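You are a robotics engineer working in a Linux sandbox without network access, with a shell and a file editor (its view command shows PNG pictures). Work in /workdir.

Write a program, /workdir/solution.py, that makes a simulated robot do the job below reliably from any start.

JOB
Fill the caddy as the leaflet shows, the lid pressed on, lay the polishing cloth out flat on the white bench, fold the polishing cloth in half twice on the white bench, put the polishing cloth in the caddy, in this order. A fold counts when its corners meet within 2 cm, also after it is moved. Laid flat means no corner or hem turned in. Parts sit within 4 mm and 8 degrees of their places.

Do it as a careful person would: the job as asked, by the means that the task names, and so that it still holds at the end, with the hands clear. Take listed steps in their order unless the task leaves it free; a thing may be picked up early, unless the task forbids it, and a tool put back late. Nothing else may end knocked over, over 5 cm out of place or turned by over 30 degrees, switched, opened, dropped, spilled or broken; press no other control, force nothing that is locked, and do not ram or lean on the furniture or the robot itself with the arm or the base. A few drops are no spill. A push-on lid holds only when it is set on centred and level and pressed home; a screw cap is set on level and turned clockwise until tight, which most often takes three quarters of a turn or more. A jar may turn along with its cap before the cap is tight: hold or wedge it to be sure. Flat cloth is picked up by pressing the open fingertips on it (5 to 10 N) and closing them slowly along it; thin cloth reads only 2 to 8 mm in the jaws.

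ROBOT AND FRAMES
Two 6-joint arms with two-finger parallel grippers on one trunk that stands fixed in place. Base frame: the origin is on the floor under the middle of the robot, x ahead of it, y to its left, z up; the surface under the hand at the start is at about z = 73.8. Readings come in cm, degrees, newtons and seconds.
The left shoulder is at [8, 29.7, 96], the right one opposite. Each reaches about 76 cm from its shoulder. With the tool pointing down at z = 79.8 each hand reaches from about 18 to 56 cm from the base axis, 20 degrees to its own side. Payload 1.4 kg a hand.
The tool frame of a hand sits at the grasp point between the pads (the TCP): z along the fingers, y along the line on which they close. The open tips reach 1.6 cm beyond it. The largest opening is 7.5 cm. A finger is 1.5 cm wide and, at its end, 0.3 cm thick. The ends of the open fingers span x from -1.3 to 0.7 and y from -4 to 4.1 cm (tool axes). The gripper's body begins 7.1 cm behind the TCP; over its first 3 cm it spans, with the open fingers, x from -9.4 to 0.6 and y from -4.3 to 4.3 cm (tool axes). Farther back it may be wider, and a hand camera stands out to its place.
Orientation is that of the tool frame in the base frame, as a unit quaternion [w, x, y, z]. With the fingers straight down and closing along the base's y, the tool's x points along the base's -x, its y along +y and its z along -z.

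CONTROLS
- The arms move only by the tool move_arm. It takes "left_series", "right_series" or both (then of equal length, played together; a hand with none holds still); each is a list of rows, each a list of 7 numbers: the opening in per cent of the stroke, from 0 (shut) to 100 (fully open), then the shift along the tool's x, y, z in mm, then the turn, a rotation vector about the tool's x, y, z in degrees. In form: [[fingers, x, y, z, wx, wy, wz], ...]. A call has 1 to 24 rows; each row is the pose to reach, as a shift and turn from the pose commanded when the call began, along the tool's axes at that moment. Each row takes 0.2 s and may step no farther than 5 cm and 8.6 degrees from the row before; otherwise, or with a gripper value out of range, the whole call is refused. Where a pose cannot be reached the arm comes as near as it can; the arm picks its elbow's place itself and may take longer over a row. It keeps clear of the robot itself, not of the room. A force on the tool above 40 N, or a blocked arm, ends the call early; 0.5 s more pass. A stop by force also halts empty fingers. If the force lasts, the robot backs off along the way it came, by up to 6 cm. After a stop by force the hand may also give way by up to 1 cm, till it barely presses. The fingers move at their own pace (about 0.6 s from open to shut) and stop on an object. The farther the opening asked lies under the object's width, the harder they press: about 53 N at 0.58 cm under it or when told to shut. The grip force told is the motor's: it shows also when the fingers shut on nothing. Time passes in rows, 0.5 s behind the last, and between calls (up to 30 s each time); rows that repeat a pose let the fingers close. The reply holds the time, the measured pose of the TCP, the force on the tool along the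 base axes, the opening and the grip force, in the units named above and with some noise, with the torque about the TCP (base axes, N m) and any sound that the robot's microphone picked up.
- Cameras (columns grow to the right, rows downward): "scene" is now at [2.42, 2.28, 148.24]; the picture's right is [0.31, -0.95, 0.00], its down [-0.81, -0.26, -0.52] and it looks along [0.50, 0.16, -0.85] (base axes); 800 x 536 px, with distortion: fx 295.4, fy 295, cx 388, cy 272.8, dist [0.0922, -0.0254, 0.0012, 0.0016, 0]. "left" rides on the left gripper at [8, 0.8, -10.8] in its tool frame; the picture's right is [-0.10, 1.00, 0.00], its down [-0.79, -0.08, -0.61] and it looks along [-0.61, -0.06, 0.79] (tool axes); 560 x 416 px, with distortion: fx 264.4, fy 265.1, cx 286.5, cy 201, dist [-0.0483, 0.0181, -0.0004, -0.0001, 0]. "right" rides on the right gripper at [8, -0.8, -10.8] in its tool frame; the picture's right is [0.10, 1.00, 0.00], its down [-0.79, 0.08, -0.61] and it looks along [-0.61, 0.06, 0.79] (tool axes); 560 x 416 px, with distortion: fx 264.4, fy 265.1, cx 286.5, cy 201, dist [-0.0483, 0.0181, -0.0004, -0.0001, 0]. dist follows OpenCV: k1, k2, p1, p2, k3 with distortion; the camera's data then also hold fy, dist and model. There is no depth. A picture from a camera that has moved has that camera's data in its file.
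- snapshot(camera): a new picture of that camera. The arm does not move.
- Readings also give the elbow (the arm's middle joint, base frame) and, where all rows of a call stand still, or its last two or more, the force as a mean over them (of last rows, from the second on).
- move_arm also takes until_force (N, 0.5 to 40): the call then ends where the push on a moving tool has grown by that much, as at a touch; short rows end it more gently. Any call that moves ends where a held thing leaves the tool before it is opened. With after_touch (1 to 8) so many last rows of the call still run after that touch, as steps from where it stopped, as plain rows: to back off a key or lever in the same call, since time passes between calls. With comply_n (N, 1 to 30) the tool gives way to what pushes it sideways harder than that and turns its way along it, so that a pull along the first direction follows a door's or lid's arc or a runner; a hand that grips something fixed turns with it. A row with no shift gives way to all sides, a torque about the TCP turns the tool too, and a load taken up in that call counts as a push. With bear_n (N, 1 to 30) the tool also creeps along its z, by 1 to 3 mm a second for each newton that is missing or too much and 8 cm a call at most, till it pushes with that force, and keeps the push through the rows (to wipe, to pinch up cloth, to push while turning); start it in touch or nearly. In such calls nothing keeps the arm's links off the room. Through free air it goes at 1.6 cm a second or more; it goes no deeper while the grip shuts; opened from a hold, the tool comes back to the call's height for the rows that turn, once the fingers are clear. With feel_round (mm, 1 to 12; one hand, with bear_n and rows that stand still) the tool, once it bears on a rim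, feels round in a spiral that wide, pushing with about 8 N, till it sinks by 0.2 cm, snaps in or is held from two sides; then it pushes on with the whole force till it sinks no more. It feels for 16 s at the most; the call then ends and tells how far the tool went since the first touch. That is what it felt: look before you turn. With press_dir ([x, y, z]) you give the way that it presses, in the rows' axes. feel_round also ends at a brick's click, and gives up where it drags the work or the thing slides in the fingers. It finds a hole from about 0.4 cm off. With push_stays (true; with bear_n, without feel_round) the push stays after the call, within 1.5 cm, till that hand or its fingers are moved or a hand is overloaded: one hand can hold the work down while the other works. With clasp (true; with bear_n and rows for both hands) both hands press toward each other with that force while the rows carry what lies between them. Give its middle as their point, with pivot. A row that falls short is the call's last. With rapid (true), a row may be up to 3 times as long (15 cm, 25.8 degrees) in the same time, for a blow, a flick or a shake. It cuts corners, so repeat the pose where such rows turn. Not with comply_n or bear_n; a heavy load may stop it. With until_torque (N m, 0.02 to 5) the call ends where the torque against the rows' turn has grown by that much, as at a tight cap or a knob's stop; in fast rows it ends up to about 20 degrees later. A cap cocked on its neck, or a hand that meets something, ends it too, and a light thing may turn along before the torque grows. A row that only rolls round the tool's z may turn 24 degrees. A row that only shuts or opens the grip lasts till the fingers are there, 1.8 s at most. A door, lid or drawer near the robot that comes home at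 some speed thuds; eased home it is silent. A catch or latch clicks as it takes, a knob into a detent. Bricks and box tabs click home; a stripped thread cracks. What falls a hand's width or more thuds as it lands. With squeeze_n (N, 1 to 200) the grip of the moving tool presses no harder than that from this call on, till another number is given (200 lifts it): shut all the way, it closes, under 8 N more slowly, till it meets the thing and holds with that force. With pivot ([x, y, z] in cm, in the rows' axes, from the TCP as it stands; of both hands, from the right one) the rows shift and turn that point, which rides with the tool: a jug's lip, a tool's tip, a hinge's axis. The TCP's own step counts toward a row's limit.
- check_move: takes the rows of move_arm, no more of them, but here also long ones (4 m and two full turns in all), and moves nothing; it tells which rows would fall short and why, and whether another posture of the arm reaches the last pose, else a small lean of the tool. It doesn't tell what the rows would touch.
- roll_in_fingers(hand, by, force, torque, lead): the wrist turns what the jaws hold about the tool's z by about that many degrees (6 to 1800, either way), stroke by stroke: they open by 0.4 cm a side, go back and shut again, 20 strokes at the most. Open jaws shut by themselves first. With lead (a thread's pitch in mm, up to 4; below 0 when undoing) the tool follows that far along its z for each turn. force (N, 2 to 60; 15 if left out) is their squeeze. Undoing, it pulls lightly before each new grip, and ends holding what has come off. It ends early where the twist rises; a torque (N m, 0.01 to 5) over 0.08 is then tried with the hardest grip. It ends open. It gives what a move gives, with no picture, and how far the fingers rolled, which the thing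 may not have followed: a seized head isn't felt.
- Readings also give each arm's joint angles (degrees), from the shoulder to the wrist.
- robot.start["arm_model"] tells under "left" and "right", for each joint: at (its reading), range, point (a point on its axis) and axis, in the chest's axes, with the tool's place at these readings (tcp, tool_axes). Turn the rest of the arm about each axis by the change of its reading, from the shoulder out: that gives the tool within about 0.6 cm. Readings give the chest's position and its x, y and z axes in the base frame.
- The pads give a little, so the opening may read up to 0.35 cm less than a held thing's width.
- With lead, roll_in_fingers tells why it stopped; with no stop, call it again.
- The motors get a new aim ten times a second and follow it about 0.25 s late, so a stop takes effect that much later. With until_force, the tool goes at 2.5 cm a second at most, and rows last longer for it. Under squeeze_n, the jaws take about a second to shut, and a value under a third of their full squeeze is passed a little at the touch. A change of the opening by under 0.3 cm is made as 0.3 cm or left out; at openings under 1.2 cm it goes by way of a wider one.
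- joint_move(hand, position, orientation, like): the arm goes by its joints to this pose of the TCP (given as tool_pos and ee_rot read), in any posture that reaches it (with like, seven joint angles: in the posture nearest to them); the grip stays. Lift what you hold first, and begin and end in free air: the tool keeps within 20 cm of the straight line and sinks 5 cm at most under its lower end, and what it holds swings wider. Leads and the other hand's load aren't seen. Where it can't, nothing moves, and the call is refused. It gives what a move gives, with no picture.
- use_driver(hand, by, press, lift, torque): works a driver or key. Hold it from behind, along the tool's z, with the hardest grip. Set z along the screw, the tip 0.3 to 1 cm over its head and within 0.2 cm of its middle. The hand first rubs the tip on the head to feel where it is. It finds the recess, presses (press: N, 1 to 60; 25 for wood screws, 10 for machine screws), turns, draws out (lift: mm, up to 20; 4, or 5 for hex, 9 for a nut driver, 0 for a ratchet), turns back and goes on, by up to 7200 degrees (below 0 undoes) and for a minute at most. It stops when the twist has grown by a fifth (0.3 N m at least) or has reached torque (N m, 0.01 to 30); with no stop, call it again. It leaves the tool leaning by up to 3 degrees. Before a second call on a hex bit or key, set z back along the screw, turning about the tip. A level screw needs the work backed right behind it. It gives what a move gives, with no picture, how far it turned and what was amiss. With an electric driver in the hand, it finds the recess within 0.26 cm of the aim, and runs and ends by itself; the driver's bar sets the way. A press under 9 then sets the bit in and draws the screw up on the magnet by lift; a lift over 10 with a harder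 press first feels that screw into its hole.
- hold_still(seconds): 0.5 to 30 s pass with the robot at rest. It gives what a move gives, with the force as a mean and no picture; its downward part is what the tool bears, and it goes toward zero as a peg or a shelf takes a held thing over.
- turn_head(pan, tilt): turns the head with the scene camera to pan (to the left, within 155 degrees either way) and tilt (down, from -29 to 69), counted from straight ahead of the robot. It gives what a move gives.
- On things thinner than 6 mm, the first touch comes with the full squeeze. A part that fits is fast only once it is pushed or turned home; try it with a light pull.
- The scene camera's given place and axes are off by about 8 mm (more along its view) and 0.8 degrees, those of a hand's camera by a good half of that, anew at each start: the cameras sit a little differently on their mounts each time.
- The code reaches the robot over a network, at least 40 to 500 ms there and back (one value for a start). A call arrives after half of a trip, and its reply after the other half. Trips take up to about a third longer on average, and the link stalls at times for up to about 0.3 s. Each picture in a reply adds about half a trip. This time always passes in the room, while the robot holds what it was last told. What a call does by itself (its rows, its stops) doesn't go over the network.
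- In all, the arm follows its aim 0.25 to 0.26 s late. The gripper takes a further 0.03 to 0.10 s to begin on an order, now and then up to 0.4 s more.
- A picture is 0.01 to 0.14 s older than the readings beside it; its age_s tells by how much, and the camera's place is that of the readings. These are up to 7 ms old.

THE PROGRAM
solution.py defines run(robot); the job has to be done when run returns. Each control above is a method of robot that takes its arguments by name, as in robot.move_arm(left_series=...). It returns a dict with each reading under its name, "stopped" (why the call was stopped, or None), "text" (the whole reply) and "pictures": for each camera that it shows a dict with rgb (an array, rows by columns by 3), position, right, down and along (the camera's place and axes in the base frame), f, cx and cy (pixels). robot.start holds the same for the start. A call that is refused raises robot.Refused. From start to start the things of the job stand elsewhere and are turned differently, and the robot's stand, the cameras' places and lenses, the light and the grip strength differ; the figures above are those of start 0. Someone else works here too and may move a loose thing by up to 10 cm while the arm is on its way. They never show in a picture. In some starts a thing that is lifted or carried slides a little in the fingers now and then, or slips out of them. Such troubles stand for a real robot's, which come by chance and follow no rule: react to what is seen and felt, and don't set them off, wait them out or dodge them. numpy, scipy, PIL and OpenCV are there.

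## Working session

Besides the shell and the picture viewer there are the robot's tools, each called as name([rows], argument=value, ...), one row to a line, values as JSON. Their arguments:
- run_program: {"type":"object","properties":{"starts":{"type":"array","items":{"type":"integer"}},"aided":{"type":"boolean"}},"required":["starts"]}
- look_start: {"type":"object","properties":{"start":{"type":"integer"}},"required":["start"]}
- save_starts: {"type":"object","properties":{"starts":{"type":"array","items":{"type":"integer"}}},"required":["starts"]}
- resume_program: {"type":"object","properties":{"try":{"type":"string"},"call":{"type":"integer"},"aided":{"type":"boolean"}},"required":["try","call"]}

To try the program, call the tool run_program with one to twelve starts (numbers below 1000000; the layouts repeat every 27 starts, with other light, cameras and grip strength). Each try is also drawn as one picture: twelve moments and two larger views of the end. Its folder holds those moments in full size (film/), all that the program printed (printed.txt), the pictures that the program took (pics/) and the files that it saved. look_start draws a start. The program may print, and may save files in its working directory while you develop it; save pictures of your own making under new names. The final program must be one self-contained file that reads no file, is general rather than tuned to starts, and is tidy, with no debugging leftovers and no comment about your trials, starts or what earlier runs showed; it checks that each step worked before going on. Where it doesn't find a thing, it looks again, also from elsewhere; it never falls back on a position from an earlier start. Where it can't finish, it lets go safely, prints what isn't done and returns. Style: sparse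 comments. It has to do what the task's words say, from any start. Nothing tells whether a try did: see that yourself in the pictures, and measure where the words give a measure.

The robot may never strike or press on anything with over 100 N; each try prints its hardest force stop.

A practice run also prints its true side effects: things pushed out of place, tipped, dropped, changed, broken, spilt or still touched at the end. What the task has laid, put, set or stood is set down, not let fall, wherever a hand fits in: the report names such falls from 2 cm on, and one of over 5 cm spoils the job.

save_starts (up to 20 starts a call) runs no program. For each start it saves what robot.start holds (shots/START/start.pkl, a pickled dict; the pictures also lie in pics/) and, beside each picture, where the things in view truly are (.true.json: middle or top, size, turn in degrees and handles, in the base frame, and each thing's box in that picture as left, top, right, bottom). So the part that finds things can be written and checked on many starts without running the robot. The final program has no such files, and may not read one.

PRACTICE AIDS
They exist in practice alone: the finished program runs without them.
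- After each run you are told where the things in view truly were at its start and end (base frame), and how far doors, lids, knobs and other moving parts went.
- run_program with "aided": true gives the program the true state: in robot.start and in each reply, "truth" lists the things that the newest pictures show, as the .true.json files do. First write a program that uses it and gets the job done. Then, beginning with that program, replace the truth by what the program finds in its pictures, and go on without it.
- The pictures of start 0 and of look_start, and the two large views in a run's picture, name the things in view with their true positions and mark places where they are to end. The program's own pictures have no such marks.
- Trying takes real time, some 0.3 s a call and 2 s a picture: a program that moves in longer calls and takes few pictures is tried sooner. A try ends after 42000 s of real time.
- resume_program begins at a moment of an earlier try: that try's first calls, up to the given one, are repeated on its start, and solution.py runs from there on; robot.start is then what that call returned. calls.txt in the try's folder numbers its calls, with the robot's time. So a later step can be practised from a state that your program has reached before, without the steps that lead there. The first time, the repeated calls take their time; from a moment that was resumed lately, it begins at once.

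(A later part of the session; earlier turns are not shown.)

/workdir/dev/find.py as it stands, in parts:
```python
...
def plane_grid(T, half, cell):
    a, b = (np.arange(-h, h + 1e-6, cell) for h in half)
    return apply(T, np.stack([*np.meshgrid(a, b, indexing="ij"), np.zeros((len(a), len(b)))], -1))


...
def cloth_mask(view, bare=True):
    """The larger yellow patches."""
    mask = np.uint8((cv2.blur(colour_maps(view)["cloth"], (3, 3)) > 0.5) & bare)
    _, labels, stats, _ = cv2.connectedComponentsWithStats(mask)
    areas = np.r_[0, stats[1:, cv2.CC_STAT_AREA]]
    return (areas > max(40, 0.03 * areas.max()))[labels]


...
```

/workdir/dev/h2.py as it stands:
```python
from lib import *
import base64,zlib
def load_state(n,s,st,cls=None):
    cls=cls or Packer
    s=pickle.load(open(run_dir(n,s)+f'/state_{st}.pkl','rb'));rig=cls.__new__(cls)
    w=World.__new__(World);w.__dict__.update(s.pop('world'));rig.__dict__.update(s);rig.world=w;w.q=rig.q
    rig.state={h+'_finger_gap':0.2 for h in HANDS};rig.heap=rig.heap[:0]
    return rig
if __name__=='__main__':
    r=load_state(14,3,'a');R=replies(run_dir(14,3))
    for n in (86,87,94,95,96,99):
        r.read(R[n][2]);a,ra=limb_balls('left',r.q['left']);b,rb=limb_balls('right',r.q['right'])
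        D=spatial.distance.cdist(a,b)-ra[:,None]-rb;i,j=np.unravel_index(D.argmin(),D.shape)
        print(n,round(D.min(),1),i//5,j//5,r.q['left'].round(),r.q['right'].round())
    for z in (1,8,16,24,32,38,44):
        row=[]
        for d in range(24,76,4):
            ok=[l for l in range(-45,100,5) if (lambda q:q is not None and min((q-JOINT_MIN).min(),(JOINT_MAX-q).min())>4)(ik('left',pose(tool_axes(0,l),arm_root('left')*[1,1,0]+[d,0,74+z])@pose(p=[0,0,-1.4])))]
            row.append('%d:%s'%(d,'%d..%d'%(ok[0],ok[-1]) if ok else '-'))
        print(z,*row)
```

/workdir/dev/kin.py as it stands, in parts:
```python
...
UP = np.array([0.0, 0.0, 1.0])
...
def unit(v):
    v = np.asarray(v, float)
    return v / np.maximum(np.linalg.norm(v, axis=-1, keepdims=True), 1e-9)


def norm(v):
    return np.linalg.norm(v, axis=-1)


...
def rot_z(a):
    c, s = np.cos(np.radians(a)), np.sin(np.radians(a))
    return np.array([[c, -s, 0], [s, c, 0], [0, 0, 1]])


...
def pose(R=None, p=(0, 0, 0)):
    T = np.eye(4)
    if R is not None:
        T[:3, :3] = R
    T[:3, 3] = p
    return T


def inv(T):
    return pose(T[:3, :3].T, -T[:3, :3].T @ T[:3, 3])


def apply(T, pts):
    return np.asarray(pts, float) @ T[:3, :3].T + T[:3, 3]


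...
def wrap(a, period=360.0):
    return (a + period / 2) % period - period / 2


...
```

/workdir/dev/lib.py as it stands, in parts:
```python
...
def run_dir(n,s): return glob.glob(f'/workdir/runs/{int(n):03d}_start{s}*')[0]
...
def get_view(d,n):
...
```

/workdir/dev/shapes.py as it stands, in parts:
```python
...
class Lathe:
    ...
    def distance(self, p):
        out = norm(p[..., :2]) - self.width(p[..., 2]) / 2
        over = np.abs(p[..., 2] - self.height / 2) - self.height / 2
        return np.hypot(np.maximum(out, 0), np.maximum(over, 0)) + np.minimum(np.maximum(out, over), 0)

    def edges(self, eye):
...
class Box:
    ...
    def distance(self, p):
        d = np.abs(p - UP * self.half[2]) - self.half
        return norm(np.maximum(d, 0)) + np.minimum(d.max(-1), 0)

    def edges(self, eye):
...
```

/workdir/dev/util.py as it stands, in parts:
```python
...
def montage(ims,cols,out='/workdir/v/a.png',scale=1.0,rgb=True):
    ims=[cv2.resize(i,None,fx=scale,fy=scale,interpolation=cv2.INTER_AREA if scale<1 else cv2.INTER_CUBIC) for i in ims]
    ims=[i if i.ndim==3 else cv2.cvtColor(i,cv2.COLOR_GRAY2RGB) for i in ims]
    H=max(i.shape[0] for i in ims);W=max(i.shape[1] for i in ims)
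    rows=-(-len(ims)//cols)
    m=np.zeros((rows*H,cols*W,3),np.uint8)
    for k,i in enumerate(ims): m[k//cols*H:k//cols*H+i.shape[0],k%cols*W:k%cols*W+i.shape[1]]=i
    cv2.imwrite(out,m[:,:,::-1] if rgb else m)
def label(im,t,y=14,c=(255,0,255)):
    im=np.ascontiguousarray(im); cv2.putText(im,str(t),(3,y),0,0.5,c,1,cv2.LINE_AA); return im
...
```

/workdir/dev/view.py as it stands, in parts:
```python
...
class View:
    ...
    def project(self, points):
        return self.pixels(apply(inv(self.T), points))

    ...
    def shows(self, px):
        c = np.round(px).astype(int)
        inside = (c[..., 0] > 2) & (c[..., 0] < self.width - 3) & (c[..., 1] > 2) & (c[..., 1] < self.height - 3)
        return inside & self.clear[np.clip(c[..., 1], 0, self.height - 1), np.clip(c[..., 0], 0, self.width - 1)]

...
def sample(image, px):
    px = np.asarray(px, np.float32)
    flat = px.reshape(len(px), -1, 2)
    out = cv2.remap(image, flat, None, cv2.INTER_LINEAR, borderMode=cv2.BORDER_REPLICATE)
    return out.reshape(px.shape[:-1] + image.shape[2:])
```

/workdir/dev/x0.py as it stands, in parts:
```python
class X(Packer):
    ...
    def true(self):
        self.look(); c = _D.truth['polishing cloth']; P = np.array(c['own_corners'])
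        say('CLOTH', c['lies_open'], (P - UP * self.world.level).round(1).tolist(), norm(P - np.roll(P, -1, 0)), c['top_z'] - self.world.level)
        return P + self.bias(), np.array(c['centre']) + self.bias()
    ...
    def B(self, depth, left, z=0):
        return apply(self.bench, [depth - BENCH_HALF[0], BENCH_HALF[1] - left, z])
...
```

View /workdir/v/a.png

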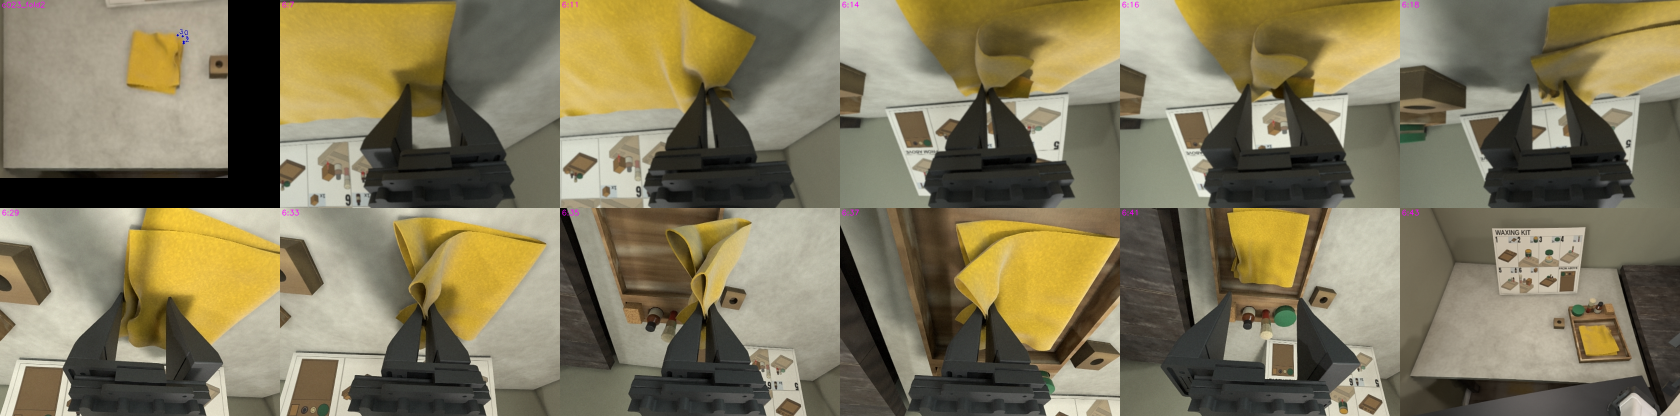

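```bash
cd /workdir/dev && cat > outline.py <<'E'


# ---------------------------------------------------------------- the cloth's outline

CLOTH_SIDE = 29.2
LEVEL = np.array([1.0, 1.0, 0.0])


def left_of(v):
    return np.cross(UP, v)


class Vertex:
    """A tip of the outline; square tells how much it looks like a free corner of the cloth."""

    def __init__(self, index, point, inward, square):
        self.index, self.point, self.inward, self.square = index, point, inward, square


class Outline:
    """The cloth's rim in one picture, laid onto a level plane; it runs anticlockwise."""

    CELL, STEP = 0.125, 0.25

    def __init__(self, view, plane, half, bare):
        self.plane, self.half = plane, np.array(half, float)
        grid = plane_grid(plane, half, self.CELL)
        px = view.project(grid)
        self.known = view.shows(px) & (apply(inv(view.T), grid)[..., 2] > 1) & (sample(np.float32(bare), px) > 0.5)
        r, g, b = cv2.split(view.smooth / view.white.astype(np.float32))
        rich = (np.minimum(r, g) - b) / (0.5 * (r + g) + 0.04)
        rough = cloth_mask(view, bare & view.clear)
        full = np.median(rich[rough]) if rough.any() else 1.0
        near = cv2.dilate(np.uint8(rough), np.ones((5, 5), np.uint8))
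        self.mask = ndimage.binary_fill_holes((sample(rich * near, px) > 0.42 * full) & self.known)
        self.area = self.mask.sum() * self.CELL ** 2
        self.inside = cv2.distanceTransform(np.uint8(np.pad(self.known, 1)), cv2.DIST_L2, 3)[1:-1, 1:-1] * self.CELL
        rims = cv2.findContours(np.uint8(self.mask), cv2.RETR_EXTERNAL, cv2.CHAIN_APPROX_NONE)[0]
        self.rims = [self.trace(rim) for rim in sorted(rims, key=cv2.contourArea, reverse=True) if len(rim) > 50]
        self.points, self.seen = self.rims[0] if self.rims else (np.zeros((0, 3)), np.zeros(0, bool))

    def trace(self, rim):
        cells = rim[::-1 if cv2.contourArea(rim, True) > 0 else 1, 0, ::-1].astype(float)
        cells = ndimage.gaussian_filter1d(cells, 1.2, axis=0, mode="wrap")
        run = np.r_[0, np.cumsum(norm(np.diff(cells, axis=0)))] * self.CELL
        cells = np.column_stack([np.interp(np.arange(0, run[-1], self.STEP), run, c) for c in cells.T])
        return self.place(cells), sample(self.inside, cells[:, ::-1]) > 0.4

    def place(self, cells):
        return apply(self.plane, np.c_[cells * self.CELL - self.half, np.zeros(len(cells))])

    def share(self, points):
        """How many of these points show, and how many of those show cloth, as shares."""
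        px = ((apply(inv(self.plane), points)[:, :2] + self.half) / self.CELL)[:, ::-1]
        known = sample(self.inside, px) > 0.2
        return known.mean(), (sample(np.float32(self.mask), px) * known).sum() / max(known.sum(), 1)

    def stretch(self, index, first, last):
        return self.points[(index + np.arange(round(first / self.STEP), round(last / self.STEP) + 1)) % len(self.points)]

    def vertices(self):
        P, found = self.points, []
        legs = [unit(np.roll(P, -k * 10, 0) - P) for k in (1, -1)]
        bend = np.degrees(np.arctan2(np.cross(legs[0], legs[1])[:, 2], (legs[0] * legs[1]).sum(1))) % 360
        for i in np.flatnonzero((bend == ndimage.minimum_filter1d(bend, 17, mode="wrap")) & (bend < 145) & self.seen):
            ahead, behind = self.stretch(i, 0.75, 6), self.stretch(i, -6, -0.75)[::-1]
            ways = [unit(leg[-1] - leg[0]) for leg in (ahead, behind)]
            crooked = max(np.abs((leg - leg[0]) @ left_of(way)).max() for leg, way in zip((ahead, behind), ways))
            angle = np.degrees(np.arccos(ways[0] @ ways[1]))
            flaws = ((angle - 90) / 16) ** 2 + ((bend[i] - 94) / 18) ** 2 + (crooked / 0.4) ** 2
            found.append(Vertex(i, P[i], unit(legs[0][i] + legs[1][i]), 1 / (1 + flaws)))
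        return found

    def bulge(self, a, b):
        """How far the rim strays from the straight line between two vertices."""
        count = len(self.points)
        between = self.points[(a.index + np.linspace(0, wrap(b.index - a.index, count), 40).astype(int)) % count]
        return np.abs((between - a.point) @ left_of(unit(b.point - a.point))).max()

    def box(self):
        """The middle, the two axes and the two lengths of the rectangle that fits the rim best."""
        P = self.points
        way = np.roll(P, -8, 0) - np.roll(P, 8, 0)
        yaw = np.degrees(np.angle(np.exp(4j * np.arctan2(way[:, 1], way[:, 0])).sum())) / 4
        axes = rot_z(yaw).T[:2]
        ends = np.array([[np.median(P[-left_of(unit(way)) @ axis * sign > 0.7] @ axis) for sign in (-1, 1)] for axis in axes])
        return ends.mean(1) @ axes + UP * P[0, 2], axes, ends[:, 1] - ends[:, 0]

    def tip(self, point, inward, within=3.5):
        """The outermost seen point of the rim near this one, or None."""
        best = None
        for P, seen in self.rims:
            depth = (P - point) @ inward
            peak = depth == ndimage.minimum_filter1d(depth, 17, mode="wrap")
            for p in P[peak & ndimage.minimum_filter1d(seen, 3, mode="wrap") & (norm((P - point) * LEVEL) < within)]:
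                best = p if best is None or norm(p - point) < norm(best - point) else best
        return best

    def corner(self, point, legs, lengths=(9, 9)):
        """Finds a square corner again by its two edges. Gives it with their directions, or None."""
        if not self.rims:
            return None
        P = np.vstack([P[seen] for P, seen in self.rims])
        N = np.vstack([left_of(unit(np.roll(P, -3, 0) - np.roll(P, 3, 0)))[seen] for P, seen in self.rims])
        legs = np.array(legs)
        for band in (3.5, 2.0, 1.0, 0.6, 0.5):
            local = (P - point) @ legs.T
            rows, misses = [np.diag([0.05, 0.05, 6.0])], [np.zeros(3)]
            for k in (0, 1):
                on = (np.abs(local[:, 1 - k]) < band) & (N @ legs[1 - k] > 0.9)
                on &= (local[:, k] > 1 - band) & (local[:, k] < lengths[k])
                if on.sum() < 5:
                    return None
                weight = 1 / np.hypot(1, local[on, k] / 4) / np.hypot(1, 3 * local[on, 1 - k] / band)
                turn = local[on, k] * (left_of(legs[k]) @ legs[1 - k])
                rows.append(np.c_[np.tile(legs[1 - k, :2], (on.sum(), 1)), turn] * weight[:, None])
                misses.append(local[on, 1 - k] * weight)
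            dx, dy, turn = np.linalg.lstsq(np.vstack(rows), np.concatenate(misses), rcond=None)[0]
            point, legs = point + [dx, dy, 0], legs @ rot_z(np.degrees(turn)).T
        return point, legs


def box_corners(middle, axes, size):
    return middle + (np.array([[-1, -1], [1, -1], [1, 1], [-1, 1]]) * size / 2) @ axes
E
cat > h3.py <<'E'
from h2 import *
ims=[]
for n,s,c in ((12,3,1),(12,3,26),(13,3,43),(15,6,1),(16,6,4),(16,6,37),(17,6,33),(18,6,37),(20,6,27),(20,6,61),(22,6,90),(23,6,34),(26,6,22),(27,6,23)):
    v=get_view(run_dir(n,s),c);B=v.info['bench'];t=time.time()
    o=Outline(v,B@pose(p=[-12,15,0.1]),(25,33),np.ones_like(v.clear));V=o.vertices();t=time.time()-t
    im=sample(v.rgb,v.project(plane_grid(o.plane,o.half,o.CELL)));px=lambda P:np.round((apply(inv(o.plane),P)[...,:2]+o.half)/o.CELL).astype(int)
    for p in px(o.points): im[p[0],p[1]]=(255,0,0)
    im=np.ascontiguousarray(im[::-1,::-1]);H,W=im.shape[:2]
    for x in V: p=px(x.point);cv2.putText(im,'%.0f'%(x.square*100),(W-p[1],H-p[0]),0,.55,(0,0,255),2)
    m,ax,sz=o.box();C=box_corners(m,ax,sz);T=np.array(v.truth['polishing cloth']['own_corners'])
    print(n,c,round(o.area/CLOTH_SIDE**2,2),v.truth['polishing cloth']['lies_open'],sz.round(1),spatial.distance.cdist(C,o.points).min(1).round(1),round(t,2))
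    ims.append(label(im,n))
montage(ims,5,scale=.6)
E
python h3.py
```

```text
12 1 0.21 0.19 [19.2  9.3] [1.3 2.  1.8 2.5] 0.05
12 26 0.33 0.31 [10.3 27.2] [1.  3.3 0.6 3.1] 0.05
13 43 0.51 0.5 [14.8 28. ] [7.9 1.3 1.3 0.3] 0.04
15 1 0.26 0.26 [12.6 19.2] [0.6 2.8 0.3 3.8] 0.05
16 4 0.42 0.4 [12.5 29.4] [2.  4.8 2.7 3.4] 0.04
16 37 0.7 0.65 [24.1 24.8] [1.2 4.2 0.5 0.2] 0.04
17 33 0.7 0.68 [28.3 21.5] [0.3 0.9 0.2 3.7] 0.04
18 37 0.82 0.8 [24.6 28.2] [1.4 0.7 1.4 0.2] 0.04
20 27 1.01 0.97 [29.5 29.2] [1.2 1.1 1.2 0.5] 0.04
20 61 0.51 0.52 [14.5 29.8] [1.  0.3 0.1 1.4] 0.04
22 90 0.97 0.93 [28.7 28.8] [1.5 0.4 0.6 0.9] 0.04
23 34 0.52 0.49 [14.9 29.8] [0.4 0.5 0.8 0.8] 0.04
26 22 0.28 0.26 [16. 15.] [0.4 1.  0.2 0.6] 0.04
27 23 0.29 0.27 [16.4 14.7] [0.7 0.9 0.6 0.9] 0.04
```

View /workdir/v/a.png

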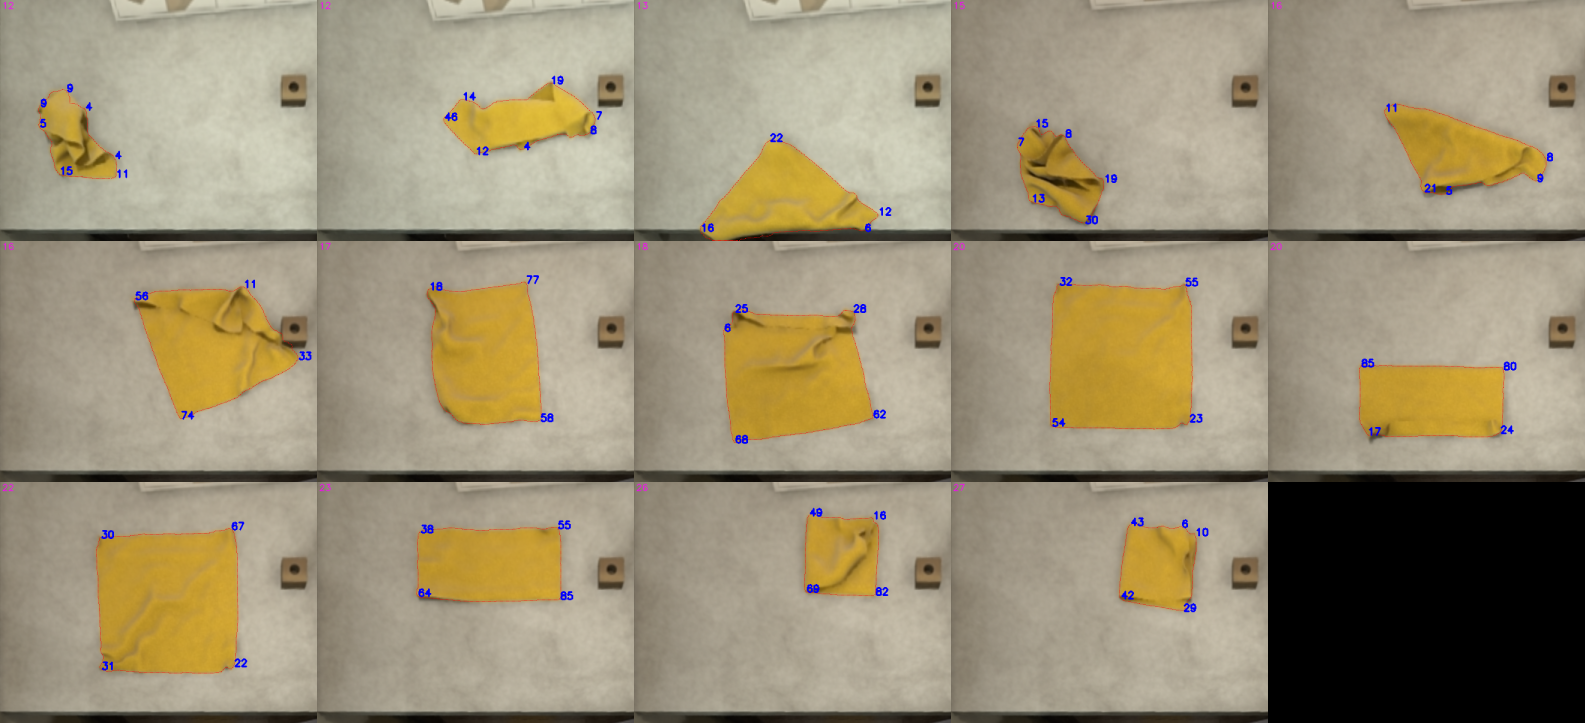

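```bash
cd /workdir && ls dev && wc -l dev/*.py && cat dev/kin.py dev/view.py
```

```text
arm0.py
body.py
build.py
cal1.py
cal2.py
cal3.py
cal3b.py
cal4.py
cal5.py
debug.py
e1.py
e2.py
e3.py
find.py
h1.py
h2.py
h3.py
hands.py
k0.py
kin.py
lg
lib.py
mkstate.py
outline.py
p1.py
parts.py
rig.py
sh.py
shapes.py
state.py
t1.py
t2.py
t3.py
t4.py
t5.py
t6.py
t7.py
t8.py
t9.py
truth.py
util.py
view.py
world.py
x0.py
x1.py
x2.py
x3.py
x4.py
x5.py
x6.py
    94 dev/arm0.py
   151 dev/body.py
     7 dev/build.py
    44 dev/cal1.py
    24 dev/cal2.py
    35 dev/cal3.py
    23 dev/cal3b.py
    51 dev/cal4.py
    20 dev/cal5.py
    68 dev/debug.py
    25 dev/e1.py
    39 dev/e2.py
     8 dev/e3.py
   175 dev/find.py
    21 dev/h1.py
    20 dev/h2.py
    13 dev/h3.py
    45 dev/hands.py
    20 dev/k0.py
   157 dev/kin.py
    35 dev/lib.py
    16 dev/mkstate.py
   124 dev/outline.py
    13 dev/p1.py
   460 dev/parts.py
   239 dev/rig.py
    16 dev/sh.py
   256 dev/shapes.py
     9 dev/state.py
    48 dev/t1.py
    28 dev/t2.py
    21 dev/t3.py
    27 dev/t4.py
    16 dev/t5.py
    28 dev/t6.py
    11 dev/t7.py
    25 dev/t8.py
    17 dev/t9.py
     7 dev/truth.py
    15 dev/util.py
    64 dev/view.py
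   179 dev/world.py
   145 dev/x0.py
    20 dev/x1.py
    17 dev/x2.py
    22 dev/x3.py
    21 dev/x4.py
    23 dev/x5.py
    18 dev/x6.py
  2960 total
import numpy as np
import cv2
from scipy import interpolate, ndimage, optimize, spatial
from scipy.spatial.transform import Rotation

HANDS = ("left", "right")
SIDE = {"left": 1.0, "right": -1.0}
OTHER = {"left": "right", "right": "left"}
UP = np.array([0.0, 0.0, 1.0])


# ---------------------------------------------------------------- geometry

def unit(v):
    v = np.asarray(v, float)
    return v / np.maximum(np.linalg.norm(v, axis=-1, keepdims=True), 1e-9)


def norm(v):
    return np.linalg.norm(v, axis=-1)


def rot_x(a):
    c, s = np.cos(np.radians(a)), np.sin(np.radians(a))
    return np.array([[1, 0, 0], [0, c, -s], [0, s, c]])


def rot_y(a):
    c, s = np.cos(np.radians(a)), np.sin(np.radians(a))
    return np.array([[c, 0, s], [0, 1, 0], [-s, 0, c]])


def rot_z(a):
    c, s = np.cos(np.radians(a)), np.sin(np.radians(a))
    return np.array([[c, -s, 0], [s, c, 0], [0, 0, 1]])


def rot_vec(v):
    return cv2.Rodrigues(np.radians(np.asarray(v, float)))[0]


def turn_of(R):
    return np.degrees(Rotation.from_matrix(R).as_rotvec())


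def pose(R=None, p=(0, 0, 0)):
    T = np.eye(4)
    if R is not None:
        T[:3, :3] = R
    T[:3, 3] = p
    return T


def inv(T):
    return pose(T[:3, :3].T, -T[:3, :3].T @ T[:3, 3])


def apply(T, pts):
    return np.asarray(pts, float) @ T[:3, :3].T + T[:3, 3]


def shifted(T, d):
    return pose(T[:3, :3], T[:3, 3] + d)


def twist(v):
    return pose(rot_vec(v[3:]), v[:3])


def untwist(T):
    return np.r_[T[:3, 3], turn_of(T[:3, :3])]


def blend(A, B, t):
    return A @ twist(t * untwist(inv(A) @ B))


def wrap(a, period=360.0):
    return (a + period / 2) % period - period / 2


def heading(v):
    return np.degrees(np.arctan2(v[1], v[0]))


def toward(a):
    return np.array([np.cos(np.radians(a)), np.sin(np.radians(a)), 0.0])


def tool_axes(azimuth, tilt):
    """Jaws level, fingers leaning from straight down toward the azimuth."""
    return rot_z(azimuth) @ rot_y(-tilt) @ np.diag([-1.0, 1.0, -1.0])


# ---------------------------------------------------------------- arm model

SHOULDER_OUT, UPPER_ARM, WRIST_LINK = 2.0, 26.4, 7.4
FOREARM = np.array([24.5, 0.0, 6.0])
WRIST_TO_TCP = np.array([4.4, 0.0, 16.63])
TOOL_AT_ZERO = np.array([[0.0, 0, 1], [0, 1, 0], [-1, 0, 0]])
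JOINT_MIN = np.array([-145.0, -52, 16, -87, -86, -116])
JOINT_MAX = np.array([145.0, 116, 172, 87, 86, 116])


def arm_root(hand):
    return np.array([6.0, 30.0 * SIDE[hand], 96.0])


def chain(hand, q):
    """Tool pose and the points shoulder, elbow, forearm's end, wrist."""
    R = rot_z(q[0])
    shoulder = arm_root(hand) + R[:, 0] * SHOULDER_OUT
    R = R @ rot_y(q[1])
    elbow = shoulder + R[:, 2] * UPPER_ARM
    R = R @ rot_y(q[2] - 90)
    fore = elbow + R @ FOREARM
    R = R @ rot_y(q[3])
    wrist = fore + R[:, 0] * WRIST_LINK
    R = R @ rot_z(q[4]) @ rot_x(q[5]) @ TOOL_AT_ZERO
    return pose(R, wrist + R @ WRIST_TO_TCP), np.array([shoulder, elbow, fore, wrist])


def fk(hand, q):
    return chain(hand, q)[0]


def ik(hand, T, strict=True):
    R = T[:3, :3]
    w = T[:3, 3] - R @ WRIST_TO_TCP - arm_root(hand)
    q1 = heading(w)
    M = rot_z(-q1) @ R @ TOOL_AT_ZERO.T
    q5 = np.degrees(np.arcsin(np.clip(M[1, 0], -1, 1)))
    pitch = np.degrees(np.arctan2(-M[2, 0], M[0, 0]))
    q6 = np.degrees(np.arctan2(-M[1, 2], M[1, 1]))
    out = np.hypot(w[0], w[1]) - SHOULDER_OUT - WRIST_LINK * np.cos(np.radians(pitch))
    up = w[2] + WRIST_LINK * np.sin(np.radians(pitch))
    a, b = UPPER_ARM, norm(FOREARM)
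    c = (out * out + up * up - a * a - b * b) / (2 * a * b)
    if strict and abs(c) > 1:
        return None
    bend = np.arccos(np.clip(c, -1, 1))
    q2 = np.degrees(np.arctan2(out, up) - np.arctan2(b * np.sin(bend), a + b * np.cos(bend)))
    q3 = np.degrees(bend + np.arctan2(FOREARM[2], FOREARM[0]))
    q = np.array([q1, q2, q3, wrap(pitch + 90 - q2 - q3), q5, q6])
    if strict and ((q < JOINT_MIN) | (q > JOINT_MAX)).any():
        return None
    return q


def jacobian(hand, q):
    """Shift (cm) and turn (degrees) of the tool in base axes for each degree of a joint."""
    T, (shoulder, elbow, fore, wrist) = chain(hand, q)
    plane = rot_z(q[0])
    axes = np.array([UP, plane[:, 1], plane[:, 1], plane[:, 1],
                     (plane @ rot_y(q[1] + q[2] + q[3] - 90))[:, 2], T[:3, 2]])
    at = np.array([arm_root(hand), shoulder, elbow, fore, wrist, wrist])
    return np.vstack([np.radians(np.cross(axes, T[:3, 3] - at)).T, axes.T])


# ---------------------------------------------------------------- pictures

class View:
    """A picture with its camera; T takes camera axes to the frame in use."""

    def __init__(self, picture):
        self.rgb = np.asarray(picture["rgb"])
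        self.height, self.width = self.rgb.shape[:2]
        self.focal = np.array([picture["f"], picture.get("fy", picture["f"])])
        self.centre = np.array([picture["cx"], picture["cy"]])
        self.dist = np.asarray(picture.get("dist", np.zeros(5)), float)
        u, _, vt = np.linalg.svd(np.column_stack([picture[k] for k in ("right", "down", "along")]))
        self.told = pose(u @ vt, picture["position"])
        self.T = self.told.copy()
        self.clear = np.ones((self.height, self.width), bool)
        self.smooth = cv2.GaussianBlur(self.rgb.astype(np.float32), (0, 0), 0.6)

    def pixels(self, local):
        xy = local[..., :2] / np.maximum(local[..., 2:], 0.05)
        x, y = xy[..., 0], xy[..., 1]
        k1, k2, p1, p2, k3 = self.dist
        r2 = np.minimum(x * x + y * y, 2.6)
        bent = xy * (1 + r2 * (k1 + r2 * (k2 + r2 * k3)))[..., None]
        x, y = np.clip(x, -2, 2), np.clip(y, -2, 2)
        bent += np.stack([2 * p1 * x * y + p2 * (r2 + 2 * x * x), p1 * (r2 + 2 * y * y) + 2 * p2 * x * y], -1)
        return bent * self.focal + self.centre

    def project(self, points):
        return self.pixels(apply(inv(self.T), points))

    def rays(self, px):
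        K = np.array([[self.focal[0], 0, self.centre[0]], [0, self.focal[1], self.centre[1]], [0, 0, 1]])
        px = np.asarray(px, float)
        xy = cv2.undistortPoints(px.reshape(-1, 1, 2), K, self.dist).reshape(px.shape)
        return np.concatenate([xy, np.ones_like(xy[..., :1])], -1) @ self.T[:3, :3].T

    def at_height(self, px, z):
        d = self.rays(px)
        return self.T[:3, 3] + d * ((z - self.T[2, 3]) / np.minimum(d[..., 2:], -1e-3))

    def shows(self, px):
        c = np.round(px).astype(int)
        inside = (c[..., 0] > 2) & (c[..., 0] < self.width - 3) & (c[..., 1] > 2) & (c[..., 1] < self.height - 3)
        return inside & self.clear[np.clip(c[..., 1], 0, self.height - 1), np.clip(c[..., 0], 0, self.width - 1)]

    def hull(self, local, margin=0):
        """Mask of the convex body whose points are given in camera axes."""
        mask = np.zeros((self.height, self.width), np.uint8)
        local = local[local[:, 2] > 0.5]
        if len(local) > 2:
            rim = cv2.convexHull(np.round(np.clip(self.pixels(local), -9000, 9000)).astype(np.int32))
            cv2.fillConvexPoly(mask, rim, 1)
            if margin:
                cv2.polylines(mask, [rim], True, int(margin > 0), 2 * abs(int(margin)))
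        return mask > 0


def sample(image, px):
    px = np.asarray(px, np.float32)
    flat = px.reshape(len(px), -1, 2)
    out = cv2.remap(image, flat, None, cv2.INTER_LINEAR, borderMode=cv2.BORDER_REPLICATE)
    return out.reshape(px.shape[:-1] + image.shape[2:])
```

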